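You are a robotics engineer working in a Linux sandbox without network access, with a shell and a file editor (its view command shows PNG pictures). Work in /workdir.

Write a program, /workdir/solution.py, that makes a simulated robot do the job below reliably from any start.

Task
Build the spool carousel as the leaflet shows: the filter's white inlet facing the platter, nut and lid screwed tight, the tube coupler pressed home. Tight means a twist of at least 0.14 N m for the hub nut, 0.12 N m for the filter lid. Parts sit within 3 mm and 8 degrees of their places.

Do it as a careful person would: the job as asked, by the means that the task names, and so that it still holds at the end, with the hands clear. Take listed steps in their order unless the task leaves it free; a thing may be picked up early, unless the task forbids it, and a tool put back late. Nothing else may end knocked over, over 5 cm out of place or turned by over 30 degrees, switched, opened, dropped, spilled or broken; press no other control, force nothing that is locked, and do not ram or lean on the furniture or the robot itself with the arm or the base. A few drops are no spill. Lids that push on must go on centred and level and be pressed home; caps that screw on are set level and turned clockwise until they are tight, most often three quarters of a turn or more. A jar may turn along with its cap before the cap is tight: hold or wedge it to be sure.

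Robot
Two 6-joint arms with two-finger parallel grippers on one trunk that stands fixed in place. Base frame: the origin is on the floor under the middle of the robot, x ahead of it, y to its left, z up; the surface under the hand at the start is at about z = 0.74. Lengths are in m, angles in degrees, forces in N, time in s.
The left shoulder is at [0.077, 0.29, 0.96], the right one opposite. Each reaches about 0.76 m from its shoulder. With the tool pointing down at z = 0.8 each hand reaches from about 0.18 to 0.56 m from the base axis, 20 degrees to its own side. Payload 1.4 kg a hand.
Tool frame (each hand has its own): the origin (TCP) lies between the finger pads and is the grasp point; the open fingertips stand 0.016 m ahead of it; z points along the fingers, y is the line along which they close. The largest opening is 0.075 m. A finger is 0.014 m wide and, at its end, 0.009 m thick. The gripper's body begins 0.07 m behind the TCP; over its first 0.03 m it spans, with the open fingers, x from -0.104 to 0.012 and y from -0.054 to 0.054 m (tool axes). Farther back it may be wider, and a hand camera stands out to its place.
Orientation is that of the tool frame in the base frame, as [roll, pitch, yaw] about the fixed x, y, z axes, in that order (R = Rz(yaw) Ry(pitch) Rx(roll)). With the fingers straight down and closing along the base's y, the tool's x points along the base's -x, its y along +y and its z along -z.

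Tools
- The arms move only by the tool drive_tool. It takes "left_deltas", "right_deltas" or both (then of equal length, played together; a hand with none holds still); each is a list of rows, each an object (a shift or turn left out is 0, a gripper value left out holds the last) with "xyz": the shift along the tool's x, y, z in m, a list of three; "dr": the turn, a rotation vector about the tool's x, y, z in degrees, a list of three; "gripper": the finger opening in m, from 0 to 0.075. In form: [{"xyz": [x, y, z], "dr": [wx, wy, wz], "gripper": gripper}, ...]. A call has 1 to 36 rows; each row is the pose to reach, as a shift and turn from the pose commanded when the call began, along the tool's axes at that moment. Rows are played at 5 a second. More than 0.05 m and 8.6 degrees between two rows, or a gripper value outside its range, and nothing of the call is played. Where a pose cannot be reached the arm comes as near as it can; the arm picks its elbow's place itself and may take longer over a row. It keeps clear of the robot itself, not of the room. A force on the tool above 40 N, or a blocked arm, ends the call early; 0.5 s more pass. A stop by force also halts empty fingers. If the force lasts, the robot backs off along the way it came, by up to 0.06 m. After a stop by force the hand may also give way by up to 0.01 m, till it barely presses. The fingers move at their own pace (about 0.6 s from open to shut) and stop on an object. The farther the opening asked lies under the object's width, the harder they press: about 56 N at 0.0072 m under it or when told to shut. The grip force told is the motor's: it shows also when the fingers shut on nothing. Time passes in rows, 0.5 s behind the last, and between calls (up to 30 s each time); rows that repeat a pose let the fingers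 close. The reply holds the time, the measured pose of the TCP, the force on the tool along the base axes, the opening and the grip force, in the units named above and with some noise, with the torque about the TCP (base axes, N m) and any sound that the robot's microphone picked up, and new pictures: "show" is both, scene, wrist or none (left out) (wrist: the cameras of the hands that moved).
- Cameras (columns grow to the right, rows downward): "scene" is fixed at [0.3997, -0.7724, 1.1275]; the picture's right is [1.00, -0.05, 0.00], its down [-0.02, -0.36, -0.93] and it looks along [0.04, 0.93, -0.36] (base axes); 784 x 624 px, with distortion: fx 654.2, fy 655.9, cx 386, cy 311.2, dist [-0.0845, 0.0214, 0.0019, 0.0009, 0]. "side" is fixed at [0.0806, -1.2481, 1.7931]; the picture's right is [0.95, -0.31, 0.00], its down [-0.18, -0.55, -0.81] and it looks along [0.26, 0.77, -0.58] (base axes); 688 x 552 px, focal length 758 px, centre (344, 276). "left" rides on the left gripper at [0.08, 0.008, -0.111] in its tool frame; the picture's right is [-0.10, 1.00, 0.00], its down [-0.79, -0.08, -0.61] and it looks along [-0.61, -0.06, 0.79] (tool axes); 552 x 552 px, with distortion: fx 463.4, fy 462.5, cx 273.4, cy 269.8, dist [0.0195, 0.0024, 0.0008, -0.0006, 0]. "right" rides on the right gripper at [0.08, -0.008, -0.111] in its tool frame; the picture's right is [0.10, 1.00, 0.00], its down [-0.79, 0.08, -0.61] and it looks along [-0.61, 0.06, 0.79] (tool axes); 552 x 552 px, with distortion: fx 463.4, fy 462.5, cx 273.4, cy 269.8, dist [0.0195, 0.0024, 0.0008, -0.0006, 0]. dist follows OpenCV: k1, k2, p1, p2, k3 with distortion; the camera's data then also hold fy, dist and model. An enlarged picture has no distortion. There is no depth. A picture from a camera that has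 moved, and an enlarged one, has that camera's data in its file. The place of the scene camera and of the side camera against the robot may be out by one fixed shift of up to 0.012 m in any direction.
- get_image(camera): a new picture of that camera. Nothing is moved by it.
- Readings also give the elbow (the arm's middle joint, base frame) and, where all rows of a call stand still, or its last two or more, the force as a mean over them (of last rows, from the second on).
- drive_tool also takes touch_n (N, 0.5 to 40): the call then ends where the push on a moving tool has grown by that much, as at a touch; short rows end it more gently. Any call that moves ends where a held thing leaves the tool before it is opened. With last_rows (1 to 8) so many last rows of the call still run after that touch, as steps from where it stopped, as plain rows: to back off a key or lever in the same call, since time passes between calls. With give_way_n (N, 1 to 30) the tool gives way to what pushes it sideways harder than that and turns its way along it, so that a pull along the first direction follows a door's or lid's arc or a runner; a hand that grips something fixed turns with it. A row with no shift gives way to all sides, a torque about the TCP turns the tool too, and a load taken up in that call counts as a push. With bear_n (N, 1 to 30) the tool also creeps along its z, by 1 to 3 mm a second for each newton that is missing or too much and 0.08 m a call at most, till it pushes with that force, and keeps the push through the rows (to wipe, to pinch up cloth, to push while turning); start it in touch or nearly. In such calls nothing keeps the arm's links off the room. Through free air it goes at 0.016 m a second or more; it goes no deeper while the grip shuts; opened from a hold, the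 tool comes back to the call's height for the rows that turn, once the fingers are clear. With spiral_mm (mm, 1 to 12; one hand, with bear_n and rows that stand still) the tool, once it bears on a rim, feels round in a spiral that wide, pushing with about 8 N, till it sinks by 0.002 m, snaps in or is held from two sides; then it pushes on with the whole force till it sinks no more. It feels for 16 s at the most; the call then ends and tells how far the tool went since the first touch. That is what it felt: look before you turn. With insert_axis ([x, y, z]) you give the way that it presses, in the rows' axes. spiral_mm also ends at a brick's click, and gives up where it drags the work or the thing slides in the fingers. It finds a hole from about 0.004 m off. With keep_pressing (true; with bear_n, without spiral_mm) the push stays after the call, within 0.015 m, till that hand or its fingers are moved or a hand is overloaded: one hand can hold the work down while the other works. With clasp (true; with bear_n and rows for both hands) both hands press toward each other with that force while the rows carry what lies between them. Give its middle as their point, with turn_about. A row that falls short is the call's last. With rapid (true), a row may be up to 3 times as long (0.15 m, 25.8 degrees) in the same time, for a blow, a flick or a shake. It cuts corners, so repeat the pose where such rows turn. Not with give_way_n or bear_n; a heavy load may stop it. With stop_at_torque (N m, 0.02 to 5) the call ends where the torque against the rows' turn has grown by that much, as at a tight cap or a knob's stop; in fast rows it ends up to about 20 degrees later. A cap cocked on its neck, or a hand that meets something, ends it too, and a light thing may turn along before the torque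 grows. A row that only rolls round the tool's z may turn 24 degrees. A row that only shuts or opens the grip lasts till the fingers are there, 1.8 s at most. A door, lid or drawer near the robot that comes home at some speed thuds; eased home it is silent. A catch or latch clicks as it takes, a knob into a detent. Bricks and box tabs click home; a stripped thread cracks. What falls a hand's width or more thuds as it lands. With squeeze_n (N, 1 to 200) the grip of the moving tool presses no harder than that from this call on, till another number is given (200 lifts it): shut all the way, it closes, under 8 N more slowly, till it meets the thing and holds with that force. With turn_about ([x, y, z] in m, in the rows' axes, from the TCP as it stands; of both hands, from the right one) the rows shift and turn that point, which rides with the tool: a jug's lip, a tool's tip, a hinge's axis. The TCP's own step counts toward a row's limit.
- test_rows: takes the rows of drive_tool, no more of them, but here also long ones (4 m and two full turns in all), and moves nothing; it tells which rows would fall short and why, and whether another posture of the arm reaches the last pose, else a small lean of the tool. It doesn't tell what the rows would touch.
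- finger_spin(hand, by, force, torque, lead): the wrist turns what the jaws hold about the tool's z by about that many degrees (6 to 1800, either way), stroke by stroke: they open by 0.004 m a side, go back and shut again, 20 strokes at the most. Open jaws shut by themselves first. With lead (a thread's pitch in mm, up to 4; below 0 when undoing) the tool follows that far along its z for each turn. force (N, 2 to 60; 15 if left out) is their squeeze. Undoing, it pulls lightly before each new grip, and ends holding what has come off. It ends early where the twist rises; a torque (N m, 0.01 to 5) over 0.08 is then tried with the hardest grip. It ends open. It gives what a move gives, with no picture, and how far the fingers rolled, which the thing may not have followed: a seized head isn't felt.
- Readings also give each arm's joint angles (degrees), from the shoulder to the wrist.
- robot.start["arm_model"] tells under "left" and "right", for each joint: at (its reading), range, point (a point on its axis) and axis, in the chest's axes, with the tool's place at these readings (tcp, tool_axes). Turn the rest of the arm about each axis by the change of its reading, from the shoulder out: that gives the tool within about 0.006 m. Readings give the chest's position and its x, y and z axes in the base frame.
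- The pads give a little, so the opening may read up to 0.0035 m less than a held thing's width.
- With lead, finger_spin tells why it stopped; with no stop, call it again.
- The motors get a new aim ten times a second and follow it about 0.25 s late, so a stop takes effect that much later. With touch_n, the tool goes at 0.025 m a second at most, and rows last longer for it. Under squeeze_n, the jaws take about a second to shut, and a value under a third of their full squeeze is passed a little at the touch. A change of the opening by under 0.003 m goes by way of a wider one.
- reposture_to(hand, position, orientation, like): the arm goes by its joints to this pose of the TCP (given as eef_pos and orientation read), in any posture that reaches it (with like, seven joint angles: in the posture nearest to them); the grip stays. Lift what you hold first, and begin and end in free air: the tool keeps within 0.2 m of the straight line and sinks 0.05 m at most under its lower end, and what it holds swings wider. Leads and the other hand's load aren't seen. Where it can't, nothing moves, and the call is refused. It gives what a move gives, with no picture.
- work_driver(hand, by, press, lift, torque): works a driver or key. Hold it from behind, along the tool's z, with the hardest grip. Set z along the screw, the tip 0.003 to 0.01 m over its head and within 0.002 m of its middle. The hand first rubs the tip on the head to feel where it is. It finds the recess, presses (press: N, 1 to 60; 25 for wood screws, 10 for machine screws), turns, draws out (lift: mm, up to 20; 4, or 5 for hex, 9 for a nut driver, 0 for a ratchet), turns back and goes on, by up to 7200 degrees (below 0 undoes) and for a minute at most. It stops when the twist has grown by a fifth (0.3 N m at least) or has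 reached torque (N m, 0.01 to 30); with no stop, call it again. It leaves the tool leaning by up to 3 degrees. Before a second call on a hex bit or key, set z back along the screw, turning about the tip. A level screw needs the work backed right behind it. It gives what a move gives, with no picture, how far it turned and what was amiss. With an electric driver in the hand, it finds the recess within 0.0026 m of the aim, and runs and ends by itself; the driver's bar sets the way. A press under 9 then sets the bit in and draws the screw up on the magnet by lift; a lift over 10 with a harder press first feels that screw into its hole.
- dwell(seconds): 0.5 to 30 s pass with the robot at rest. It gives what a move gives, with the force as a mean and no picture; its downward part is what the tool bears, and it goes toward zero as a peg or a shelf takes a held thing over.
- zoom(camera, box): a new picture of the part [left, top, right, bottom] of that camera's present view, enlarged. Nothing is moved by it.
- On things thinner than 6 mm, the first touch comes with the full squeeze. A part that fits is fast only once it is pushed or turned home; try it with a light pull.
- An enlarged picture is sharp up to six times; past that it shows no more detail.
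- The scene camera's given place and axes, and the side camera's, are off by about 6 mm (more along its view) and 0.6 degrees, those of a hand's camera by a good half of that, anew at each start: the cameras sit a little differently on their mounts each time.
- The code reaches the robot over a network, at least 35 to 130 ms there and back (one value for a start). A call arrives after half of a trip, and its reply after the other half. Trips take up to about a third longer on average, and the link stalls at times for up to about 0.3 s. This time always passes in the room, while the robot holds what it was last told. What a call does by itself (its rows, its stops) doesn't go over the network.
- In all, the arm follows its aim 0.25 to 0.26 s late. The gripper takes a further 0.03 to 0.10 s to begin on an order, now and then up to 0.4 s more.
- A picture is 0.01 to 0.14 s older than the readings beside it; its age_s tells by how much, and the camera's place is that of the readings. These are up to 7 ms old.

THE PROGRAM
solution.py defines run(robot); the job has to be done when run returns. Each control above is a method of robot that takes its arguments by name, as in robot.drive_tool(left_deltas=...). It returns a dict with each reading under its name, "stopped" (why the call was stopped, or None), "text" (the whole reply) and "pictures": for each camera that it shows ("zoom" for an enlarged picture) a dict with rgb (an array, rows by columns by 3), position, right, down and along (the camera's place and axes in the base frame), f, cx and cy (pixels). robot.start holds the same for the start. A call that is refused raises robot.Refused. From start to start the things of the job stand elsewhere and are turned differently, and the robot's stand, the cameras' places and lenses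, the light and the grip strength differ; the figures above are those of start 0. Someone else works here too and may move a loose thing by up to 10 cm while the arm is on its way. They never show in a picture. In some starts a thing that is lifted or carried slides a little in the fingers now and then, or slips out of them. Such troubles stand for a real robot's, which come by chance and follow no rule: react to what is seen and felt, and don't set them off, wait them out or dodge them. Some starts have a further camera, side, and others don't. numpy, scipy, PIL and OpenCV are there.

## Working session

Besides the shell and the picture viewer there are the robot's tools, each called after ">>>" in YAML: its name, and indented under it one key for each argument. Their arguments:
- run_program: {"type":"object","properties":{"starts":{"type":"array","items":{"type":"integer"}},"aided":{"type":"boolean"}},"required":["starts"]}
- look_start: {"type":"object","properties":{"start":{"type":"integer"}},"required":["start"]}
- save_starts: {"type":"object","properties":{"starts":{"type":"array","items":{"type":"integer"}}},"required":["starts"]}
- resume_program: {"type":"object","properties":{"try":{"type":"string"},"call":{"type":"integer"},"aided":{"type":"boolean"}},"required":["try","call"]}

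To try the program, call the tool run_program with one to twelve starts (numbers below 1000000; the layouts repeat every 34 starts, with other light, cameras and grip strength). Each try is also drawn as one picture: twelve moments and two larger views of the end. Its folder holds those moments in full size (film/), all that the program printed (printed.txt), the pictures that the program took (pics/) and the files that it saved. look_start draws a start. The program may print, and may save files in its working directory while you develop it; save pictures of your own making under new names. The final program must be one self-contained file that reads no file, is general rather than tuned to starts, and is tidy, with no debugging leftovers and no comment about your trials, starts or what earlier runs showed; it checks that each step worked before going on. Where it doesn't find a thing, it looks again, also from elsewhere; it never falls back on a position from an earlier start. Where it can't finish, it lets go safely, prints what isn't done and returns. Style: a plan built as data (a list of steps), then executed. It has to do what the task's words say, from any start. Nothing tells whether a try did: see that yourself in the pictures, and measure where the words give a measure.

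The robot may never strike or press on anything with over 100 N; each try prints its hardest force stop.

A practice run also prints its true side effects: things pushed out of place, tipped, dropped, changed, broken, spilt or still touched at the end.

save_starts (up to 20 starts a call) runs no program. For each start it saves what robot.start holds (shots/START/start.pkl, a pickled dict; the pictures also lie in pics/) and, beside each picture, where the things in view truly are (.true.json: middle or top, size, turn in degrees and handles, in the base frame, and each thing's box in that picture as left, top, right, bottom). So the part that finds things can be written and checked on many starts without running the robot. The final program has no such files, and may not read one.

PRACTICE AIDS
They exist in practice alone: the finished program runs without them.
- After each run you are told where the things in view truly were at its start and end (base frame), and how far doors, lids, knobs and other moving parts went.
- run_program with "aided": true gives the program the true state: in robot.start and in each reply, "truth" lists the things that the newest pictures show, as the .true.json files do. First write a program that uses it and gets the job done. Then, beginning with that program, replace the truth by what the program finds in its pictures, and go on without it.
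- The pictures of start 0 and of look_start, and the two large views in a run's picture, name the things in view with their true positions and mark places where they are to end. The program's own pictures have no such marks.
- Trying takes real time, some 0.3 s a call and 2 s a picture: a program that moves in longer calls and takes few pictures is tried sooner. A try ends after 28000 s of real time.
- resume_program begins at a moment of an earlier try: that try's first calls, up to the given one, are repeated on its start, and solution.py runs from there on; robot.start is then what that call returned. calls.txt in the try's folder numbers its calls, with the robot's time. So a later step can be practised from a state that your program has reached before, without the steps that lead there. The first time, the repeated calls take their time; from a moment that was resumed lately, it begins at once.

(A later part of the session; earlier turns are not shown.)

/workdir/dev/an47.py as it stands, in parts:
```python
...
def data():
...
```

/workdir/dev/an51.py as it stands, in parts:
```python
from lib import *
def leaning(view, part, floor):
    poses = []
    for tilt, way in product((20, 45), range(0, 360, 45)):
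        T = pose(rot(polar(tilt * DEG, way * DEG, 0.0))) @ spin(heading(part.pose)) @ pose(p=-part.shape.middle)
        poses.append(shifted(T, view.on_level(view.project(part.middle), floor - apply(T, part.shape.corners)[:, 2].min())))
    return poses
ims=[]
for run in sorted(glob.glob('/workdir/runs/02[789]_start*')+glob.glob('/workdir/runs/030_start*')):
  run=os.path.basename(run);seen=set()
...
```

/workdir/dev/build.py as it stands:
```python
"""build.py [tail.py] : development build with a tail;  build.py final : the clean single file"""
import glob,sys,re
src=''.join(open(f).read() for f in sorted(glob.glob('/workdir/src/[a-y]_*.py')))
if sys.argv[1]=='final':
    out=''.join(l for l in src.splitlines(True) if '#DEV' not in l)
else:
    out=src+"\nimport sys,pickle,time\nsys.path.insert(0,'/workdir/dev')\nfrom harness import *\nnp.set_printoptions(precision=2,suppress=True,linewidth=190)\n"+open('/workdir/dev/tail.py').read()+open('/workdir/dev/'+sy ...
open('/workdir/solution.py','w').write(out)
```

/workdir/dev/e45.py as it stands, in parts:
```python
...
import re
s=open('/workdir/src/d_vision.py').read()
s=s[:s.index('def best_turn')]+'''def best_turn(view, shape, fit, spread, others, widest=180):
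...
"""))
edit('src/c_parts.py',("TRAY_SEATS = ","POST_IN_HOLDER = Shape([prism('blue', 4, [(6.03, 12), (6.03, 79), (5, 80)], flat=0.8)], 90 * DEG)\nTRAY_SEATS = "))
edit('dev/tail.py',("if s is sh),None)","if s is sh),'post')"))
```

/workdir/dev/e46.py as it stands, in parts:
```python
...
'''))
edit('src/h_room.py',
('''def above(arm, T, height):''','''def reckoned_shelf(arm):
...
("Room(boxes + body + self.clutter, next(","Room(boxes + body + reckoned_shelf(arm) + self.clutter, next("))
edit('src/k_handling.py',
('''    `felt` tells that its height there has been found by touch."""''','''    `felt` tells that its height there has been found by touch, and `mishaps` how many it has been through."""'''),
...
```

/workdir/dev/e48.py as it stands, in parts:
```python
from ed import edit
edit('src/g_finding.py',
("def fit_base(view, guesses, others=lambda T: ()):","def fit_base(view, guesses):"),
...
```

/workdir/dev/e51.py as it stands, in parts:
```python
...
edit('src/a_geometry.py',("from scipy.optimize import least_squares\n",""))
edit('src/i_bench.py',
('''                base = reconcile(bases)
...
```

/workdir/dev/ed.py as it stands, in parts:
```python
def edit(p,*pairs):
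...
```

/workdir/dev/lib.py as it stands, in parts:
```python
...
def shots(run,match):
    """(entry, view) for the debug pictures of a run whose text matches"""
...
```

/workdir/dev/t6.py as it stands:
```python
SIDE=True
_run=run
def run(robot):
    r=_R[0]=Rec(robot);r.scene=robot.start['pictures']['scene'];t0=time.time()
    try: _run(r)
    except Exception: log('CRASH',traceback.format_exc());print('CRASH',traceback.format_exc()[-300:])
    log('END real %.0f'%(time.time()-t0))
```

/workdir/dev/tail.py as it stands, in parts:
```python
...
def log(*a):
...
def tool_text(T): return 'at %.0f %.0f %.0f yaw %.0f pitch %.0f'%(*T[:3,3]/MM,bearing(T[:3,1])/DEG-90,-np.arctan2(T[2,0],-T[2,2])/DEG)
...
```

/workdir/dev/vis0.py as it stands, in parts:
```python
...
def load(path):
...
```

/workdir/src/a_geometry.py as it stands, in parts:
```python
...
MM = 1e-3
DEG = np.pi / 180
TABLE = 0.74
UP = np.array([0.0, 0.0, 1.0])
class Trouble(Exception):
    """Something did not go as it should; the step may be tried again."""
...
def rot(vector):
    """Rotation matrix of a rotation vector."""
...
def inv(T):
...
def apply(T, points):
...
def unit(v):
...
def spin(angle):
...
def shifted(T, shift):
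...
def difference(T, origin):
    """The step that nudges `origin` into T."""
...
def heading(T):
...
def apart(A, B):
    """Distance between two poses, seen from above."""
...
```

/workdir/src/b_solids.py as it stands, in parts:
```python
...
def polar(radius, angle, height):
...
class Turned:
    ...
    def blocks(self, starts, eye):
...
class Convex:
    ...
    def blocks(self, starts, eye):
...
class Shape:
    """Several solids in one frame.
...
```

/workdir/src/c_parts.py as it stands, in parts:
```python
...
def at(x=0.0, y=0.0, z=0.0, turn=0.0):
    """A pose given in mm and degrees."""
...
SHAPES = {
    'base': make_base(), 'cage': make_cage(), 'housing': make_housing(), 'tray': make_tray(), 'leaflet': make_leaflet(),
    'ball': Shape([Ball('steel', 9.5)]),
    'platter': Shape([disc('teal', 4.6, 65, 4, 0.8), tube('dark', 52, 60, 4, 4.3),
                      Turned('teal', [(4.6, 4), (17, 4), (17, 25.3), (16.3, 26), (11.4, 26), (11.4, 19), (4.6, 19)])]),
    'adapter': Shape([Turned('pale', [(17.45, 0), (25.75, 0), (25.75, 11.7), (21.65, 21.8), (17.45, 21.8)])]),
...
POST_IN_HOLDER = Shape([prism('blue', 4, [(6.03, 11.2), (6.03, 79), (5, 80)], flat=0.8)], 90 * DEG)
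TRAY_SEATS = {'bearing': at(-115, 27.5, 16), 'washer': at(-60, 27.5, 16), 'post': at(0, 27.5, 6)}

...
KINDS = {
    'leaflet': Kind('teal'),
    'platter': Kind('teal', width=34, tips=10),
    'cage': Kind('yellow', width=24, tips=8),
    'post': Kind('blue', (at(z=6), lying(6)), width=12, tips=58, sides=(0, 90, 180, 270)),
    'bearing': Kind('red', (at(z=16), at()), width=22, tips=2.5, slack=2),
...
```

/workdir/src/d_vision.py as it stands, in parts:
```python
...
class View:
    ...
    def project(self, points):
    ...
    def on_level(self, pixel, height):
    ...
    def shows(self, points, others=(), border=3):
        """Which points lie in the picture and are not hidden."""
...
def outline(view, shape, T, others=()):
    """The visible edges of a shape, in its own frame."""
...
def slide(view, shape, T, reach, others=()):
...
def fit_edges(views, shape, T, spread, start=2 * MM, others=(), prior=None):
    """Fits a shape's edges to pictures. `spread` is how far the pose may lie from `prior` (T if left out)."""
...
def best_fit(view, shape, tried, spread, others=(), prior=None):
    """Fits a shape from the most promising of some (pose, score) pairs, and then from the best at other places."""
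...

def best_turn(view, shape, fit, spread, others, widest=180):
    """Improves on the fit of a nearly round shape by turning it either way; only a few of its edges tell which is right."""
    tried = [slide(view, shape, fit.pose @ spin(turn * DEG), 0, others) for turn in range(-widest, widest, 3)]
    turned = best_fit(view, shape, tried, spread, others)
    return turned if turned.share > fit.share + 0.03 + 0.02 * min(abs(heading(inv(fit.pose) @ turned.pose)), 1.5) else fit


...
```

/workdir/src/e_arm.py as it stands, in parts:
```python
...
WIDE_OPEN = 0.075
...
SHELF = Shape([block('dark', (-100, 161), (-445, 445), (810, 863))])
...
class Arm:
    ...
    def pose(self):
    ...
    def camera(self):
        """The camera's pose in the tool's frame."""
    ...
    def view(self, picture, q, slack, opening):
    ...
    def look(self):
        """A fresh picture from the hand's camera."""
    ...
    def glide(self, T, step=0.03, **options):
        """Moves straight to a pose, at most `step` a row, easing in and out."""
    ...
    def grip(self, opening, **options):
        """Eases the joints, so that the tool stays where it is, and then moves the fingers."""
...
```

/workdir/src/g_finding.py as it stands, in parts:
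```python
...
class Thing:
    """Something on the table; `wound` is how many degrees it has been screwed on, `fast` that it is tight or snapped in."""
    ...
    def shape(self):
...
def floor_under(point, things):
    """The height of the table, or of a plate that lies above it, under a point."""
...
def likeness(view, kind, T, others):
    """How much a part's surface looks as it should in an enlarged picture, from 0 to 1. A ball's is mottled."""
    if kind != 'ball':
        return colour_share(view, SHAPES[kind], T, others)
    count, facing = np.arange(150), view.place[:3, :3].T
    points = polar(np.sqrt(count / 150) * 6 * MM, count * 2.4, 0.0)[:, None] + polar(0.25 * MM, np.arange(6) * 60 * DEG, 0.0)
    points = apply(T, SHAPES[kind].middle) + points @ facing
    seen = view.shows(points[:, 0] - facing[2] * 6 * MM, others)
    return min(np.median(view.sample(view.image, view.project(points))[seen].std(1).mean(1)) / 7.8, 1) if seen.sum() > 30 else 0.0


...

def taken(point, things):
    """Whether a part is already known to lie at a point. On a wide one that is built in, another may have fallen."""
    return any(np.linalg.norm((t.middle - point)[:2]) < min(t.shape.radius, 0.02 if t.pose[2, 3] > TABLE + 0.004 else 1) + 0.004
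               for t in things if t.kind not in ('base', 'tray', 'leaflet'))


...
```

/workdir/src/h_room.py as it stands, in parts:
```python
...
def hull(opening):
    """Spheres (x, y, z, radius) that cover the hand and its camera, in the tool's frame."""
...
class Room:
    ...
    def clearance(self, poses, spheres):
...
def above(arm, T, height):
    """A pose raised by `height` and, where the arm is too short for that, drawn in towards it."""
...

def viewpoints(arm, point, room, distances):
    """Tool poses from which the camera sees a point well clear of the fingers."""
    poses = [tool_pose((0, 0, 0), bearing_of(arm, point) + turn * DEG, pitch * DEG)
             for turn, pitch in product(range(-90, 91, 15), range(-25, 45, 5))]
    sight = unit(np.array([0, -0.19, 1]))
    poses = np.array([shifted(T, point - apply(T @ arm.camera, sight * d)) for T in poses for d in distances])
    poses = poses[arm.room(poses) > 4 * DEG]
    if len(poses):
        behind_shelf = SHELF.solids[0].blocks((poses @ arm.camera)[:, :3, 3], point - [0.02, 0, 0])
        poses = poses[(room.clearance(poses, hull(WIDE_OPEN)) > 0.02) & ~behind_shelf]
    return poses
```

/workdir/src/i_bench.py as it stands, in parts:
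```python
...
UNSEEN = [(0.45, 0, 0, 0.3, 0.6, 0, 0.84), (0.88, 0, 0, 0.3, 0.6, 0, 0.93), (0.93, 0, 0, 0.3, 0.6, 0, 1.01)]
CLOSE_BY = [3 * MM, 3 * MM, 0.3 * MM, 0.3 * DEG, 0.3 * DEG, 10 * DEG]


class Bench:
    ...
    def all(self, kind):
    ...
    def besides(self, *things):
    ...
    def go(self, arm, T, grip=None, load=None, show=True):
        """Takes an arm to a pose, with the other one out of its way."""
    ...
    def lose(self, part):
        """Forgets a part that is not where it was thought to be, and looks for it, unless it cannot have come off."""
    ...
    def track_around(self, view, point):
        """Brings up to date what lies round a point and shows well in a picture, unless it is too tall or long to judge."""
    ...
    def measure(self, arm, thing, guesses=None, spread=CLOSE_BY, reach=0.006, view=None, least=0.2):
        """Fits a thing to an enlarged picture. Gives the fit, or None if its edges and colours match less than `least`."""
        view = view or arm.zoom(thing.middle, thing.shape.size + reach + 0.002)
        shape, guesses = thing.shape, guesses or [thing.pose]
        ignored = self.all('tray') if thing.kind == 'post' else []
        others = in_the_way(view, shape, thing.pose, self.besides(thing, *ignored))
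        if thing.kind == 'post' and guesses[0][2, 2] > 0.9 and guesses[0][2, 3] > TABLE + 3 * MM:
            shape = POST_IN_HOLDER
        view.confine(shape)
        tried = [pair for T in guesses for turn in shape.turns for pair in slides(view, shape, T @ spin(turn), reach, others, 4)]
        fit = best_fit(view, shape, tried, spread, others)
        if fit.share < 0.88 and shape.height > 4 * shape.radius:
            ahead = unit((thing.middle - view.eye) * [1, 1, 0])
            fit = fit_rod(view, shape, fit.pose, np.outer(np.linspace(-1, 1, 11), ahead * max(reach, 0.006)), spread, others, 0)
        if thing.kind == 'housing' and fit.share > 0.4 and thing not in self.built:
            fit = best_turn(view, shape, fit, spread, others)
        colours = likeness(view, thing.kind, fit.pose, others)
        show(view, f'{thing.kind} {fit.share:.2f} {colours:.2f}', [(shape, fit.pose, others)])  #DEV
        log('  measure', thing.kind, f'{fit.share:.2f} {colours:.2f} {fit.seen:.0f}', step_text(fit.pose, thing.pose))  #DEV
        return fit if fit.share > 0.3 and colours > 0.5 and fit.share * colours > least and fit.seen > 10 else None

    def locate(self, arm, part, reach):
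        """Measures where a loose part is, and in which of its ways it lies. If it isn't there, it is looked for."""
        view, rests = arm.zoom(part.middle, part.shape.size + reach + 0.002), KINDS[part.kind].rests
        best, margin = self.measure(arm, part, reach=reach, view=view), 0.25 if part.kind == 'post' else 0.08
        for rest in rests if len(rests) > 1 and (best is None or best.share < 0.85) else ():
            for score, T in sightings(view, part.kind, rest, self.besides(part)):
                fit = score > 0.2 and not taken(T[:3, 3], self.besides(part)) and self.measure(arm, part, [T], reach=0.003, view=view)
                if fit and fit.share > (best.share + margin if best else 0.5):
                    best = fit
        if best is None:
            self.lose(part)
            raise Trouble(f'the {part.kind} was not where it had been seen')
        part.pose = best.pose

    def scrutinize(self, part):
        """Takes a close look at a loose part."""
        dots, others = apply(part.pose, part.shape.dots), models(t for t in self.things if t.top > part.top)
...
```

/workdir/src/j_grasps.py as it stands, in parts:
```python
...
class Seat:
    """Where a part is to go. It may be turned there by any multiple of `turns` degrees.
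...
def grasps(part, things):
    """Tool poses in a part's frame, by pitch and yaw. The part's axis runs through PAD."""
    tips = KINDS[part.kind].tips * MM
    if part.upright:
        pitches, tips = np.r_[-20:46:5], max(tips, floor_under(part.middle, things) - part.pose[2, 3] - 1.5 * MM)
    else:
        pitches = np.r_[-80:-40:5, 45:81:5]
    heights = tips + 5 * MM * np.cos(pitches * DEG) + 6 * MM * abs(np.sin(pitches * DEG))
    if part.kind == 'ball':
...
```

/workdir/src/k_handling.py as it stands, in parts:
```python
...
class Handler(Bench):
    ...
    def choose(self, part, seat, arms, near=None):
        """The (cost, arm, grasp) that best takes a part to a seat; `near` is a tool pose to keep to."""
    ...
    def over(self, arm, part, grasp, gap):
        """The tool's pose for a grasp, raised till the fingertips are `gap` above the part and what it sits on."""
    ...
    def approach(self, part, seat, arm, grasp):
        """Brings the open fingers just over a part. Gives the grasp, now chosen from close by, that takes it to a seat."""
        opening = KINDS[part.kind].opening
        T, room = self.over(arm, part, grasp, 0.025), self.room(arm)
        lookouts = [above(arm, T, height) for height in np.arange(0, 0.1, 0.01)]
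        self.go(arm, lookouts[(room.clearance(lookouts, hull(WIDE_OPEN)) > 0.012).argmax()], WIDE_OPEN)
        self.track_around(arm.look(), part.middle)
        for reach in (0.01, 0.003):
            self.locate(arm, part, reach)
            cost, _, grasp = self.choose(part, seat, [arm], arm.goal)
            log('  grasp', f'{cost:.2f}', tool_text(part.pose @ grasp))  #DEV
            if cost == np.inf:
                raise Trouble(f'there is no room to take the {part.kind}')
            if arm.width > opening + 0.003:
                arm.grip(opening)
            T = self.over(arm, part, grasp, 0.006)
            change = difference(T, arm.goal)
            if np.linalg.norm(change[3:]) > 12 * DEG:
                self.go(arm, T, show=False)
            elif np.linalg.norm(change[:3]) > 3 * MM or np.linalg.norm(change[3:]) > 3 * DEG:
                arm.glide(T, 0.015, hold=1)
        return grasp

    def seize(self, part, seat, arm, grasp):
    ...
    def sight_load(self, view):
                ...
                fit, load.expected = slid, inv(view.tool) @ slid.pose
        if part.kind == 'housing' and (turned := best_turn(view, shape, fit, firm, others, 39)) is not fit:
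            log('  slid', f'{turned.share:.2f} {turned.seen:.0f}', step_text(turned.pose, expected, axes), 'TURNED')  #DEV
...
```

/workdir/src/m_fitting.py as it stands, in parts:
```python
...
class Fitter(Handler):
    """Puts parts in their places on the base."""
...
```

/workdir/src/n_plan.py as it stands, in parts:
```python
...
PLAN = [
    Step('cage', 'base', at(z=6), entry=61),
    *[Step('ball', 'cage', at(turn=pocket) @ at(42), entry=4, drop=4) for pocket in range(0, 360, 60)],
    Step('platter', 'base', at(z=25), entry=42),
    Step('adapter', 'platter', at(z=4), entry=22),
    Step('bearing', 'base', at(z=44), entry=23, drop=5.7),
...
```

```bash
cd /workdir; cat > dev/e52.py <<'E'
from ed import edit
edit('src/c_parts.py',
("TRAY_SEATS = {","CUP, INLET = Shape(SHAPES['housing'].solids[:-1]), Shape(SHAPES['housing'].solids[-1:])\nTRAY_SEATS = {"))
edit('src/d_vision.py',
('''def best_turn(view, shape, fit, spread, others, widest=180):
    """Improves on the fit of a nearly round shape by turning it either way; only a few of its edges tell which is right."""
    tried = [slide(view, shape, fit.pose @ spin(turn * DEG), 0, others) for turn in range(-widest, widest, 3)]
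    turned = best_fit(view, shape, tried, spread, others)
    return turned if turned.share > fit.share + 0.03 + 0.02 * min(abs(heading(inv(fit.pose) @ turned.pose)), 1.5) else fit
''','''def best_turn(view, fit, spread, others, widest=180):
    """Turns a fit of the housing to where its inlet shows, if that is clearly elsewhere."""
    def evidence(T):
        hiding = others + [(CUP, T)]
        return (slide(view, INLET, T, 0, hiding)[1] - 0.2) * min(outline(view, INLET, T, hiding)[2].sum(), 25)

    T = max((fit.pose @ spin(turn * DEG) for turn in range(-widest, widest, 3)), key=evidence)
    clear = evidence(T) > max(evidence(fit.pose), 0.5) + 2.5
    return fit_edges([view], SHAPES['housing'], T, spread, 1.5 * MM, others) if clear else fit
'''))
edit('src/g_finding.py',
('''    """How much a part's surface looks as it should in an enlarged picture, from 0 to 1. A ball's is mottled."""
''','''    """How much a part's surface looks as it should in an enlarged picture, from 0 to 1.

    A ball's is mottled, except where it mirrors the plain table.
    """
'''),
('''    count, facing = np.arange(150), view.place[:3, :3].T
    points = polar(np.sqrt(count / 150) * 6 * MM, count * 2.4, 0.0)[:, None] + polar(0.25 * MM, np.arange(6) * 60 * DEG, 0.0)
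    points = apply(T, SHAPES[kind].middle) + points @ facing
    seen = view.shows(points[:, 0] - facing[2] * 6 * MM, others)
''','''    middle, count = apply(T, SHAPES[kind].middle), np.arange(150)
    outward = unit(unit(view.eye - middle) + UP * (T[2, 3] < TABLE + 3 * MM))
    patch = polar(np.sqrt(count / 150) * 5.5 * MM, count * 2.4, 0.0)[:, None] + polar(0.25 * MM, np.arange(6) * 60 * DEG, 0.0)
    points = middle + outward * SHAPES[kind].radius + patch @ view.place[:3, :3].T
    seen = view.shows(points[:, 0], others)
'''),
('''def taken(point, things):''','''def leaning(view, part, floor):
    """Poses in which a part may lean on an edge, all of them where a picture shows it."""
    turned = spin(heading(part.pose)) @ pose(p=-part.shape.middle)
    poses = [pose(rot(polar(tilt * DEG, way * DEG, 0.0))) @ turned for tilt, way in product((20, 45), range(0, 360, 45))]
    return [shifted(T, view.on_level(view.project(part.middle), floor - apply(T, part.shape.corners)[:, 2].min())) for T in poses]


def taken(point, things):'''))
edit('src/h_room.py',
('''def viewpoints(arm, point, room, distances):''','''def behind_shelf(arm, poses, point):
    """From which of some tool poses the robot's shelf hides a point from the camera."""
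    return SHELF.solids[0].blocks((poses @ arm.camera)[:, :3, 3], point)


def viewpoints(arm, point, room, distances):'''),
('''        behind_shelf = SHELF.solids[0].blocks((poses @ arm.camera)[:, :3, 3], point - [0.02, 0, 0])
        poses = poses[(room.clearance(poses, hull(WIDE_OPEN)) > 0.02) & ~behind_shelf]
''','''        poses = poses[(room.clearance(poses, hull(WIDE_OPEN)) > 0.02) & ~behind_shelf(arm, poses, point - [0.02, 0, 0])]
'''))
edit('src/i_bench.py',
('''CLOSE_BY = [3 * MM, 3 * MM, 0.3 * MM, 0.3 * DEG, 0.3 * DEG, 10 * DEG]
''','''CLOSE_BY = [3 * MM, 3 * MM, 0.3 * MM, 0.3 * DEG, 0.3 * DEG, 10 * DEG]
ASKEW = [3 * MM, 3 * MM, 1.5 * MM, 10 * DEG, 10 * DEG, 10 * DEG]
'''),
("fit = best_turn(view, shape, fit, spread, others)","fit = best_turn(view, fit, spread, others)"),
('''                    best = fit
        if best is None:
            self.lose(part)
''','''                    best = fit
        if part.kind not in ('ball', 'post') and (best is None or best.share < 0.7):
            guesses = leaning(view, part, floor_under(part.middle, self.besides(part)))
            fit = self.measure(arm, part, guesses, ASKEW, 0.004, view)
            best = fit if fit and fit.share > 0.85 else best
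        if best is None:
            self.lose(part)
'''))
edit('src/j_grasps.py',
("        pitches = np.r_[-80:-40:5, 45:81:5]\n","        pitches = np.r_[-80:81:5]\n"))
edit('src/k_handling.py',
("best_turn(view, shape, fit, firm, others, 39)","best_turn(view, fit, firm, others, 39)"),
('''        opening = KINDS[part.kind].opening
        T, room = self.over(arm, part, grasp, 0.025), self.room(arm)
        lookouts = [above(arm, T, height) for height in np.arange(0, 0.1, 0.01)]
        self.go(arm, lookouts[(room.clearance(lookouts, hull(WIDE_OPEN)) > 0.012).argmax()], WIDE_OPEN)
        self.track_around(arm.look(), part.middle)
        for reach in (0.01, 0.003):
            self.locate(arm, part, reach)
            cost, _, grasp = self.choose(part, seat, [arm], arm.goal)
            log('  grasp', f'{cost:.2f}', tool_text(part.pose @ grasp))  #DEV
            if cost == np.inf:
                raise Trouble(f'there is no room to take the {part.kind}')
            if arm.width > opening + 0.003:
                arm.grip(opening)
            T = self.over(arm, part, grasp, 0.006)
            change = difference(T, arm.goal)
            if np.linalg.norm(change[3:]) > 12 * DEG:
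                self.go(arm, T, show=False)
            elif np.linalg.norm(change[:3]) > 3 * MM or np.linalg.norm(change[3:]) > 3 * DEG:
                arm.glide(T, 0.015, hold=1)
        return grasp
''','''        T = self.over(arm, part, grasp, 0.025)
        lookouts = np.array([above(arm, T, height) for height in np.arange(0, 0.1, 0.01)])
        clear = self.room(arm).clearance(lookouts, hull(WIDE_OPEN)) > 0.012
        self.go(arm, lookouts[(clear * (2 - behind_shelf(arm, lookouts, part.middle))).argmax()], WIDE_OPEN)
        self.track_around(arm.look(), part.middle)
        self.locate(arm, part, 0.01)
        grasp = self.hover(part, seat, arm)
        if behind_shelf(arm, arm.pose[None], part.middle).all():
            return grasp
        self.locate(arm, part, 0.003)
        return self.hover(part, seat, arm)

    def hover(self, part, seat, arm):
        """Chooses a grasp like the one that the hand is set for, and takes the fingers just over the part for it."""
        cost, _, grasp = self.choose(part, seat, [arm], arm.goal)
        log('  grasp', f'{cost:.2f}', tool_text(part.pose @ grasp))  #DEV
        if cost == np.inf:
            raise Trouble(f'there is no room to take the {part.kind}')
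        if arm.width > KINDS[part.kind].opening + 0.003:
            arm.grip(KINDS[part.kind].opening)
        T = self.over(arm, part, grasp, 0.006)
        change = difference(T, arm.goal)
        if np.linalg.norm(change[3:]) > 12 * DEG:
            self.go(arm, T, show=False)
        elif np.linalg.norm(change[:3]) > 3 * MM or np.linalg.norm(change[3:]) > 3 * DEG:
            arm.glide(T, 0.015, hold=1)
        return grasp
'''))
E
PYTHONPATH=dev python3 dev/e52.py; cd dev; export OMP_NUM_THREADS=1; cat > an53.py <<'E'
from an47 import *
R=[];N=[]
for d,v,ot in data():
    s0,l0=map(float,d['text'].split()[1:])
    row=[d['T'][2,3]>TABLE+.003,l0,likeness(v,'ball',d['T'],ot)]
    if min(row[1:])<.7: print(d['run'],d['n'],s0,np.array(row))
    if l0>.3: R.append(row)
R=np.array(R)
for k in(0,1): print(k,np.percentile(R[R[:,0]==k],[0,2,10,50],axis=0))
for run in ('030_start27','030_start2','030_start31','029_start25'):
    for e,v in shots(run,'^cage'):
        if e['T'][2,3]<TABLE+.004: continue
        balls=[T for s,T in e['others'] if s is SHAPES['ball']]
        for a in range(0,360,60):
            T=e['T']@at(turn=a)@at(42)
            if min([apart(T,B) for B in balls]+[1])>.02 and v.shows(apply(T,SHAPES['ball'].dots),e['others']).mean()>.8:
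                N.append(likeness(v,'ball',T,e['others']))
print(len(N),np.percentile(N,[50,90,98,100],axis=0))
E
python3 an53.py
```

```text
028_start15 142 0.43 [1.   0.66 0.71]
028_start15 159 0.63 [0.   0.54 0.72]
028_start15 161 0.06 [0.   0.07 0.07]
028_start15 240 0.67 [0.   0.53 0.86]
028_start15 242 0.14 [0.   0.15 0.15]
028_start15 257 0.07 [0.   0.08 0.08]
028_start15 335 0.62 [0.   0.51 0.85]
028_start19 174 0.35 [0.   0.54 1.  ]
029_start27 445 0.0 [1. 0. 0.]
030_start1 158 0.91 [0.   0.61 1.  ]
030_start1 202 0.12 [0.   0.09 0.1 ]
030_start1 211 0.11 [0.   0.25 0.26]
030_start2 173 0.35 [0.   0.45 0.92]
030_start2 251 0.33 [0.   0.55 1.  ]
030_start2 329 0.35 [0.   0.46 0.87]
0 [[0.   0.45 0.72]
 [0.   0.55 0.94]
 [0.   1.   1.  ]
 [0.   1.   1.  ]]
1 [[1.   0.66 0.71]
 [1.   0.69 0.73]
 [1.   0.81 0.81]
 [1.   1.   1.  ]]
113 [0.1  0.48 0.6  0.64]
```

```bash
cd /workdir/dev; export OMP_NUM_THREADS=1; cat > an54.py <<'E'
from lib import *
class Rb:
    Refused=Exception
    start=pickle.load(open('/workdir/shots/24/start.pkl','rb'))
b=Fitter(Rb,PLAN);b.clutter=[]
name={id(s):k for k,s in SHAPES.items()}
class A:
    def zoom(s,*a): return s.v
done=set()
for run,pat in(('030_start24','^felt'),('030_start27','^housing')):
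  for e,v in shots(run,pat):
    if e['n'] not in(511,514,544,520,536) or (run,e['n']) in done: continue
    done.add((run,e['n']))
    part=Thing(e['kind'],e['T']);b.things=[part]+[Thing(name[id(s)],T) for s,T in e['others']]
    a=A();a.v=v;t0=time.time();b.locate(a,part,.01);print(e['n'],'located',time.time()-t0,part.pose[:3,2],heading(part.pose)/DEG)
    for seat in [Seat(pose(p=[.35,-.1,.83]),10,.02,.012)]:
        c,arm,g=b.choose(part,seat,b.arms);print(c,arm.name,tool_text(part.pose@g))
E
python3 an54.py
```

```text
  measure felt 0.30 0.99 52 (-0.1 0.1 0.2 | -0.1 0.1 3.6)
  measure felt 0.37 0.99 52 (-0.1 -0.1 0.1 | 0.2 -0.0 -0.4)
  measure felt 0.59 0.98 52 (8.9 -2.3 10.1 | -117.8 11.3 116.8)
  measure felt 0.98 0.99 60 (-5.4 1.0 3.7 | 0.2 19.5 -2.2)
511 located 0.6971769332885742 [ 0.34 -0.01  0.94] 2.0660249777198425
4.335639226247578 left at 531 89 771 yaw -17 pitch 11
  measure felt 0.42 0.98 50 (0.2 -0.1 -0.2 | -0.0 -0.0 0.0)
  measure felt 0.23 0.98 48 (-8.7 1.9 -9.9 | 118.2 -15.1 -117.8)
  measure felt 0.30 0.97 49 (-12.6 -5.6 0.2 | -0.0 -0.0 -90.3)
  measure felt 0.98 0.99 59 (-14.2 3.5 -6.3 | 26.2 106.1 -4.4)
514 located 0.6690661907196045 [ 0.34 -0.01  0.94] 163.78629089197452
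4.351558826203636 left at 530 89 771 yaw -15 pitch 11
  measure felt 0.48 0.99 53 (-0.2 0.1 0.2 | 0.0 0.0 -0.0)
  measure felt 0.30 0.99 56 (-8.7 3.4 -9.9 | 116.6 -18.6 -116.2)
  measure felt 0.58 0.99 54 (0.2 -0.1 -0.0 | 0.0 0.0 0.1)
  measure felt 1.00 0.99 61 (-14.2 4.2 -6.2 | 30.7 105.2 -4.5)
520 located 0.46976304054260254 [ 0.35 -0.01  0.94] 161.4450768597554
4.606183689880678 left at 531 88 771 yaw -8 pitch 15
  measure felt 0.40 0.98 52 (-0.0 0.0 -0.2 | -0.0 -0.0 0.0)
  measure felt 0.27 0.78 45 (-16.9 -3.7 -0.6 | 0.1 0.0 -93.0)
  measure felt 0.98 0.99 60 (-14.5 3.9 -6.0 | 29.5 104.9 -6.1)
544 located 0.3538632392883301 [ 0.34 -0.01  0.94] 160.9047163035127
4.408049112062191 left at 530 89 772 yaw -18 pitch 11
  measure housing 0.94 0.93 138 (0.3 -0.0 -0.4 | -1.6 0.0 171.1)
520 located 0.4467167854309082 [-0.01  0.    1.  ] -134.79880168750083
3.5408872037798065 right at 188 -392 772 yaw 5 pitch -19
  measure housing 0.94 0.95 152 (0.2 -0.0 -0.4 | 0.9 0.1 -174.2)
536 located 0.47749948501586914 [-0.01  0.    1.  ] -134.88269206427617
3.590918085098999 right at 187 -392 772 yaw 5 pitch -20
```

```bash
cd /workdir; cp -r src old/src_031; python3 dev/build.py t6.py; python3 -m pyflakes solution.py 2>/dev/null | grep -v "import \*\|may be undefined" | head; df -h /workdir | tail -1
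```

```text
/dev/vda        252G   11G   71G  13% /
```

>>> run_program:
  starts: [66,58,61,36,42,48,51,53]

```text
start 66: the program ran to its end; ended at 1305 s after 675 calls; force stops 0; side effects: none; picture: runs/031_start66/film.png
truly, at the start (base frame, m): carousel base middle [0.309, 0.117, 0.773], turned -176.0 degrees; ball cage middle [0.28, 0.31, 0.749], turned 85.0 degrees; steel ball middle [0.372, -0.091, 0.749], turned -170.0 degrees; steel ball middle [0.395, -0.028, 0.749], turned 61.0 degrees; steel ball middle [0.454, -0.09, 0.749], turned -135.0 degrees; steel ball middle [0.399, -0.206, 0.749], turned 129.0 degrees; steel ball middle [0.568, 0.088, 0.749], turned -7.0 degrees; steel ball middle [0.516, -0.216, 0.749], turned 103.0 degrees; spool platter middle [0.443, 0.399, 0.753], turned 132.0 degrees; ball bearing middle [0.516, 0.205, 0.759], turned -90.0 degrees; hub adapter middle [0.261, -0.075, 0.751], turned 148.0 degrees; brass washer middle [0.516, 0.15, 0.757], turned -90.0 degrees; filter post middle [0.516, 0.09, 0.786], turned -90.0 degrees; filter housing middle [0.287, -0.172, 0.759], turned -141.0 degrees; felt wiper middle [0.445, -0.032, 0.755], turned -43.0 degrees; hub nut middle [0.349, -0.173, 0.746], turned 35.0 degrees
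truly, at the end (base frame, m): carousel base middle [0.309, 0.117, 0.773], turned -176.0 degrees; ball cage middle [0.343, 0.119, 0.755], turned 42.0 degrees; steel ball middle [0.373, 0.148, 0.755], turned -122.0 degrees; steel ball middle [0.383, 0.106, 0.755], turned 79.0 degrees; steel ball middle [0.333, 0.16, 0.755], turned -34.0 degrees; steel ball middle [0.303, 0.131, 0.755], turned -95.0 degrees; steel ball middle [0.352, 0.079, 0.755], turned -135.0 degrees; steel ball middle [0.311, 0.091, 0.755], turned -109.0 degrees; spool platter middle [0.343, 0.119, 0.778], turned 83.0 degrees; ball bearing middle [0.343, 0.119, 0.787], turned -118.0 degrees; hub adapter middle [0.344, 0.119, 0.78], turned -172.0 degrees; brass washer middle [0.343, 0.119, 0.792], turned -164.0 degrees; filter post middle [0.223, 0.112, 0.786], turned -178.0 degrees; filter housing middle [0.227, 0.112, 0.831], turned -180.0 degrees; felt wiper middle [0.224, 0.111, 0.839], turned 38.0 degrees; hub nut middle [0.343, 0.119, 0.8], turned 122.0 degrees
Stopped: the coupler is out of reach.
Not fitted: coupler.

start 58: the program ran to its end; ended at 1174 s after 637 calls; force stops 0; side effects: none; picture: runs/031_start58/film.png
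truly, at the start (base frame, m): carousel base middle [0.314, 0.064, 0.773], turned -90.0 degrees; ball cage middle [0.269, 0.291, 0.749], turned 2.0 degrees; steel ball middle [0.559, -0.008, 0.749], turned -130.0 degrees; steel ball middle [0.208, 0.202, 0.749], turned -117.0 degrees; steel ball middle [0.378, 0.216, 0.749], turned 109.0 degrees; steel ball middle [0.343, -0.176, 0.749], turned -11.0 degrees; steel ball middle [0.48, -0.189, 0.749], turned -132.0 degrees; steel ball middle [0.523, -0.148, 0.749], turned 126.0 degrees; spool platter middle [0.414, 0.321, 0.753], turned 7.0 degrees; ball bearing middle [0.512, 0.18, 0.759], turned -89.0 degrees; hub adapter middle [0.277, -0.153, 0.751], turned -62.0 degrees; brass washer middle [0.513, 0.125, 0.757], turned -89.0 degrees; filter post middle [0.513, 0.065, 0.786], turned -89.0 degrees; filter housing middle [0.372, -0.299, 0.759], turned -87.0 degrees; felt wiper middle [0.548, 0.086, 0.752], turned 141.0 degrees; hub nut middle [0.293, -0.322, 0.746], turned 133.0 degrees
truly, at the end (base frame, m): carousel base middle [0.314, 0.064, 0.773], turned -90.0 degrees; ball cage middle [0.314, 0.098, 0.755], turned -31.0 degrees; steel ball middle [0.314, 0.057, 0.755], turned 138.0 degrees; steel ball middle [0.35, 0.118, 0.755], turned -89.0 degrees; steel ball middle [0.35, 0.077, 0.755], turned 81.0 degrees; steel ball middle [0.314, 0.14, 0.755], turned 123.0 degrees; steel ball middle [0.278, 0.12, 0.755], turned -41.0 degrees; steel ball middle [0.278, 0.079, 0.755], turned 136.0 degrees; spool platter middle [0.315, 0.099, 0.778], turned -33.0 degrees; ball bearing middle [0.315, 0.098, 0.787], turned -112.0 degrees; hub adapter middle [0.315, 0.098, 0.78], turned -62.0 degrees; brass washer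 middle [0.314, 0.098, 0.792], turned 180.0 degrees; filter post middle [0.314, -0.021, 0.786], turned 180.0 degrees; filter housing middle [0.314, -0.018, 0.831], turned -90.0 degrees; felt wiper middle [0.314, -0.022, 0.839], turned 161.0 degrees; hub nut middle [0.314, 0.098, 0.8], turned -159.0 degrees
The carousel is built.

start 61: the program ran to its end; ended at 1183 s after 640 calls; force stops 0; side effects: none; picture: runs/031_start61/film.png
truly, at the start (base frame, m): carousel base middle [0.245, -0.03, 0.773], turned -87.0 degrees; ball cage middle [0.257, 0.23, 0.749], turned 158.0 degrees; steel ball middle [0.36, 0.178, 0.749], turned 39.0 degrees; steel ball middle [0.329, 0.11, 0.749], turned -83.0 degrees; steel ball middle [0.373, -0.272, 0.749], turned -58.0 degrees; steel ball middle [0.366, 0.015, 0.749], turned -44.0 degrees; steel ball middle [0.476, 0.182, 0.749], turned -42.0 degrees; steel ball middle [0.444, -0.214, 0.749], turned -95.0 degrees; spool platter middle [0.416, 0.285, 0.753], turned 1.0 degrees; ball bearing middle [0.466, 0.105, 0.759], turned -90.0 degrees; hub adapter middle [0.288, -0.245, 0.751], turned 112.0 degrees; brass washer middle [0.466, 0.05, 0.757], turned -90.0 degrees; filter post middle [0.466, -0.01, 0.786], turned -90.0 degrees; filter housing middle [0.198, -0.387, 0.759], turned -134.0 degrees; felt wiper middle [0.513, -0.121, 0.749], turned 90.0 degrees; hub nut middle [0.358, -0.128, 0.746], turned -134.0 degrees
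truly, at the end (base frame, m): carousel base middle [0.245, -0.03, 0.773], turned -88.0 degrees; ball cage middle [0.244, 0.003, 0.755], turned 162.0 degrees; steel ball middle [0.203, 0.017, 0.755], turned 38.0 degrees; steel ball middle [0.253, -0.038, 0.755], turned -115.0 degrees; steel ball middle [0.275, 0.032, 0.755], turned 1.0 degrees; steel ball middle [0.212, -0.025, 0.755], turned -51.0 degrees; steel ball middle [0.284, -0.01, 0.755], turned -80.0 degrees; steel ball middle [0.235, 0.045, 0.755], turned -42.0 degrees; spool platter middle [0.244, 0.004, 0.778], turned -55.0 degrees; ball bearing middle [0.244, 0.004, 0.787], turned -148.0 degrees; hub adapter middle [0.244, 0.004, 0.78], turned 176.0 degrees; brass washer middle [0.244, 0.004, 0.792], turned 168.0 degrees; filter post middle [0.249, -0.116, 0.786], turned -88.0 degrees; filter housing middle [0.249, -0.112, 0.831], turned -87.0 degrees; felt wiper middle [0.249, -0.116, 0.839], turned 28.0 degrees; hub nut middle [0.244, 0.004, 0.8], turned -84.0 degrees
The carousel is built.

start 36: the program ran to its end; ended at 1380 s after 706 calls; force stops 0; side effects: none; picture: runs/031_start36/film.png
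truly, at the start (base frame, m): carousel base middle [0.377, 0.077, 0.773], turned 82.0 degrees; ball cage middle [0.372, 0.34, 0.749], turned -39.0 degrees; steel ball middle [0.614, -0.15, 0.749], turned -17.0 degrees; steel ball middle [0.622, -0.04, 0.749], turned -178.0 degrees; steel ball middle [0.61, 0.027, 0.749], turned -131.0 degrees; steel ball middle [0.446, -0.107, 0.749], turned -146.0 degrees; steel ball middle [0.337, -0.197, 0.749], turned 171.0 degrees; steel ball middle [0.492, 0.268, 0.749], turned -156.0 degrees; spool platter middle [0.627, 0.353, 0.753], turned -115.0 degrees; ball bearing middle [0.561, 0.141, 0.759], turned -92.0 degrees; hub adapter middle [0.315, -0.091, 0.751], turned -83.0 degrees; brass washer middle [0.559, 0.086, 0.757], turned -92.0 degrees; filter post middle [0.558, 0.026, 0.786], turned -92.0 degrees; filter housing middle [0.543, -0.166, 0.759], turned 65.0 degrees; felt wiper middle [0.621, -0.097, 0.749], turned -173.0 degrees; hub nut middle [0.264, -0.161, 0.746], turned -149.0 degrees
truly, at the end (base frame, m): carousel base middle [0.377, 0.077, 0.773], turned 82.0 degrees; ball cage middle [0.373, 0.043, 0.755], turned -90.0 degrees; steel ball middle [0.336, 0.065, 0.755], turned 64.0 degrees; steel ball middle [0.337, 0.023, 0.755], turned -56.0 degrees; steel ball middle [0.374, 0.002, 0.755], turned -164.0 degrees; steel ball middle [0.409, 0.065, 0.755], turned -100.0 degrees; steel ball middle [0.372, 0.085, 0.755], turned -72.0 degrees; steel ball middle [0.408, 0.023, 0.755], turned 156.0 degrees; spool platter middle [0.372, 0.043, 0.778], turned -121.0 degrees; ball bearing middle [0.372, 0.043, 0.787], turned -164.0 degrees; hub adapter middle [0.372, 0.043, 0.78], turned -74.0 degrees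; brass washer middle [0.372, 0.044, 0.792], turned -61.0 degrees; filter post middle [0.389, 0.162, 0.786], turned -98.0 degrees; filter housing middle [0.388, 0.158, 0.831], turned 80.0 degrees; felt wiper middle [0.389, 0.162, 0.839], turned -149.0 degrees; hub nut middle [0.372, 0.043, 0.8], turned -120.0 degrees
The carousel is built.

start 42: the program ran to its end; ended at 1289 s after 670 calls; force stops 0; side effects: none; picture: runs/031_start42/film.png
truly, at the start (base frame, m): carousel base middle [0.357, 0.153, 0.773], turned -110.0 degrees; ball cage middle [0.32, 0.443, 0.749], turned 171.0 degrees; steel ball middle [0.565, 0.317, 0.749], turned 95.0 degrees; steel ball middle [0.601, 0.103, 0.755], turned -33.0 degrees; steel ball middle [0.436, -0.102, 0.749], turned 64.0 degrees; steel ball middle [0.497, -0.08, 0.749], turned 19.0 degrees; steel ball middle [0.575, 0.029, 0.755], turned 66.0 degrees; steel ball middle [0.571, -0.172, 0.749], turned 36.0 degrees; spool platter middle [0.572, 0.446, 0.753], turned -66.0 degrees; ball bearing middle [0.581, 0.249, 0.759], turned -89.0 degrees; hub adapter middle [0.296, -0.157, 0.751], turned 154.0 degrees; brass washer middle [0.582, 0.194, 0.757], turned -89.0 degrees; filter post middle [0.583, 0.134, 0.786], turned -89.0 degrees; filter housing middle [0.345, -0.032, 0.759], turned 149.0 degrees; felt wiper middle [0.503, -0.178, 0.749], turned 31.0 degrees; hub nut middle [0.6, -0.05, 0.746], turned 62.0 degrees
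truly, at the end (base frame, m): carousel base middle [0.357, 0.153, 0.773], turned -110.0 degrees; ball cage middle [0.369, 0.185, 0.755], turned 92.0 degrees; steel ball middle [0.406, 0.165, 0.755], turned 91.0 degrees; steel ball middle [0.371, 0.144, 0.755], turned 14.0 degrees; steel ball middle [0.404, 0.208, 0.755], turned 55.0 degrees; steel ball middle [0.368, 0.228, 0.755], turned 123.0 degrees; steel ball middle [0.332, 0.205, 0.755], turned 62.0 degrees; steel ball middle [0.334, 0.162, 0.755], turned -149.0 degrees; spool platter middle [0.369, 0.185, 0.778], turned -63.0 degrees; ball bearing middle [0.369, 0.185, 0.787], turned -64.0 degrees; hub adapter middle [0.369, 0.185, 0.78], turned 93.0 degrees; brass washer middle [0.369, 0.185, 0.792], turned -107.0 degrees; filter post middle [0.328, 0.073, 0.786], turned -110.0 degrees; filter housing middle [0.329, 0.077, 0.831], turned -109.0 degrees; felt wiper middle [0.328, 0.073, 0.839], turned 90.0 degrees; hub nut middle [0.369, 0.185, 0.8], turned 167.0 degrees
The carousel is built.

start 48: the program ran to its end; ended at 1201 s after 636 calls; force stops 0; side effects: none; picture: runs/031_start48/film.png
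truly, at the start (base frame, m): carousel base middle [0.341, 0.077, 0.773], turned -93.0 degrees; ball cage middle [0.372, 0.423, 0.749], turned -88.0 degrees; steel ball middle [0.332, -0.161, 0.749], turned 151.0 degrees; steel ball middle [0.332, -0.115, 0.749], turned -170.0 degrees; steel ball middle [0.541, -0.148, 0.749], turned -19.0 degrees; steel ball middle [0.627, 0.072, 0.749], turned -159.0 degrees; steel ball middle [0.554, -0.034, 0.755], turned 43.0 degrees; steel ball middle [0.574, -0.08, 0.749], turned 121.0 degrees; spool platter middle [0.538, 0.385, 0.753], turned -7.0 degrees; ball bearing middle [0.566, 0.205, 0.759], turned -90.0 degrees; hub adapter middle [0.418, -0.172, 0.751], turned 31.0 degrees; brass washer middle [0.566, 0.15, 0.757], turned -90.0 degrees; filter post middle [0.566, 0.09, 0.786], turned -90.0 degrees; filter housing middle [0.335, -0.222, 0.759], turned 110.0 degrees; felt wiper middle [0.368, -0.105, 0.749], turned 0.0 degrees; hub nut middle [0.47, -0.097, 0.746], turned 44.0 degrees
truly, at the end (base frame, m): carousel base middle [0.341, 0.077, 0.773], turned -93.0 degrees; ball cage middle [0.343, 0.111, 0.755], turned -150.0 degrees; steel ball middle [0.38, 0.131, 0.755], turned -118.0 degrees; steel ball middle [0.379, 0.09, 0.755], turned 147.0 degrees; steel ball middle [0.307, 0.132, 0.755], turned 105.0 degrees; steel ball middle [0.342, 0.069, 0.755], turned 179.0 degrees; steel ball middle [0.343, 0.153, 0.755], turned 119.0 degrees; steel ball middle [0.306, 0.089, 0.755], turned -128.0 degrees; spool platter middle [0.343, 0.111, 0.778], turned 20.0 degrees; ball bearing middle [0.343, 0.111, 0.787], turned -25.0 degrees; hub adapter middle [0.343, 0.111, 0.78], turned 159.0 degrees; brass washer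 middle [0.343, 0.111, 0.792], turned -16.0 degrees; filter post middle [0.336, -0.009, 0.786], turned 177.0 degrees; filter housing middle [0.336, -0.005, 0.831], turned -92.0 degrees; felt wiper middle [0.336, -0.009, 0.839], turned -11.0 degrees; hub nut middle [0.343, 0.111, 0.8], turned 115.0 degrees
The carousel is built.

start 51: the program ran to its end; ended at 1247 s after 666 calls; force stops 0; side effects: none; picture: runs/031_start51/film.png
truly, at the start (base frame, m): carousel base middle [0.358, -0.04, 0.773], turned -93.0 degrees; ball cage middle [0.416, 0.302, 0.749], turned -23.0 degrees; steel ball middle [0.325, 0.167, 0.749], turned 40.0 degrees; steel ball middle [0.343, -0.206, 0.749], turned 169.0 degrees; steel ball middle [0.581, -0.197, 0.749], turned 74.0 degrees; steel ball middle [0.611, 0.077, 0.749], turned 46.0 degrees; steel ball middle [0.483, -0.219, 0.749], turned 2.0 degrees; steel ball middle [0.419, 0.165, 0.749], turned 84.0 degrees; spool platter middle [0.578, 0.269, 0.753], turned -2.0 degrees; ball bearing middle [0.566, 0.105, 0.759], turned -90.0 degrees; hub adapter middle [0.282, -0.195, 0.751], turned 178.0 degrees; brass washer middle [0.566, 0.05, 0.757], turned -90.0 degrees; filter post middle [0.566, -0.01, 0.786], turned -90.0 degrees; filter housing middle [0.486, -0.3, 0.759], turned -30.0 degrees; felt wiper middle [0.492, -0.181, 0.749], turned -12.0 degrees; hub nut middle [0.299, -0.34, 0.746], turned -122.0 degrees
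truly, at the end (base frame, m): carousel base middle [0.358, -0.04, 0.773], turned -93.0 degrees; ball cage middle [0.36, -0.006, 0.755], turned -62.0 degrees; steel ball middle [0.382, 0.03, 0.755], turned 79.0 degrees; steel ball middle [0.402, -0.007, 0.755], turned 149.0 degrees; steel ball middle [0.338, -0.04, 0.755], turned 5.0 degrees; steel ball middle [0.381, -0.043, 0.755], turned 48.0 degrees; steel ball middle [0.341, 0.032, 0.755], turned 122.0 degrees; steel ball middle [0.319, -0.005, 0.755], turned -45.0 degrees; spool platter middle [0.36, -0.005, 0.778], turned -26.0 degrees; ball bearing middle [0.36, -0.006, 0.787], turned -144.0 degrees; hub adapter middle [0.36, -0.005, 0.78], turned 169.0 degrees; brass washer middle [0.36, -0.005, 0.792], turned -122.0 degrees; filter post middle [0.353, -0.125, 0.786], turned -3.0 degrees; filter housing middle [0.354, -0.121, 0.831], turned -95.0 degrees; felt wiper middle [0.353, -0.126, 0.839], turned -30.0 degrees; hub nut middle [0.36, -0.006, 0.8], turned -58.0 degrees
The carousel is built.

start 53: the program ran to its end; ended at 1311 s after 684 calls; force stops 0; side effects: none; picture: runs/031_start53/film.png
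truly, at the start (base frame, m): carousel base middle [0.36, 0.018, 0.773], turned 76.0 degrees; ball cage middle [0.39, 0.215, 0.749], turned 174.0 degrees; steel ball middle [0.612, 0.145, 0.749], turned -159.0 degrees; steel ball middle [0.332, 0.295, 0.749], turned -87.0 degrees; steel ball middle [0.514, 0.247, 0.749], turned -65.0 degrees; steel ball middle [0.278, -0.129, 0.749], turned -91.0 degrees; steel ball middle [0.322, -0.21, 0.749], turned -86.0 degrees; steel ball middle [0.476, -0.137, 0.749], turned 100.0 degrees; spool platter middle [0.511, 0.383, 0.753], turned 82.0 degrees; ball bearing middle [0.566, 0.155, 0.759], turned -90.0 degrees; hub adapter middle [0.351, -0.15, 0.751], turned -100.0 degrees; brass washer middle [0.566, 0.1, 0.757], turned -90.0 degrees; filter post middle [0.566, 0.04, 0.786], turned -90.0 degrees; filter housing middle [0.259, -0.206, 0.759], turned -63.0 degrees; felt wiper middle [0.473, 0.143, 0.75], turned 90.0 degrees; hub nut middle [0.449, -0.292, 0.746], turned -7.0 degrees
truly, at the end (base frame, m): carousel base middle [0.36, 0.018, 0.773], turned 76.0 degrees; ball cage middle [0.352, -0.015, 0.755], turned 175.0 degrees; steel ball middle [0.394, -0.019, 0.755], turned -156.0 degrees; steel ball middle [0.375, 0.019, 0.755], turned -73.0 degrees; steel ball middle [0.328, -0.05, 0.755], turned -136.0 degrees; steel ball middle [0.334, 0.023, 0.755], turned -58.0 degrees; steel ball middle [0.31, -0.011, 0.755], turned 37.0 degrees; steel ball middle [0.369, -0.052, 0.755], turned 61.0 degrees; spool platter middle [0.352, -0.015, 0.778], turned 30.0 degrees; ball bearing middle [0.352, -0.015, 0.787], turned -148.0 degrees; hub adapter middle [0.352, -0.015, 0.78], turned -72.0 degrees; brass washer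 middle [0.352, -0.015, 0.792], turned -142.0 degrees; filter post middle [0.381, 0.101, 0.786], turned -105.0 degrees; filter housing middle [0.38, 0.097, 0.831], turned 74.0 degrees; felt wiper middle [0.381, 0.101, 0.839], turned -160.0 degrees; hub nut middle [0.352, -0.015, 0.8], turned 77.0 degrees
The carousel is built.
```

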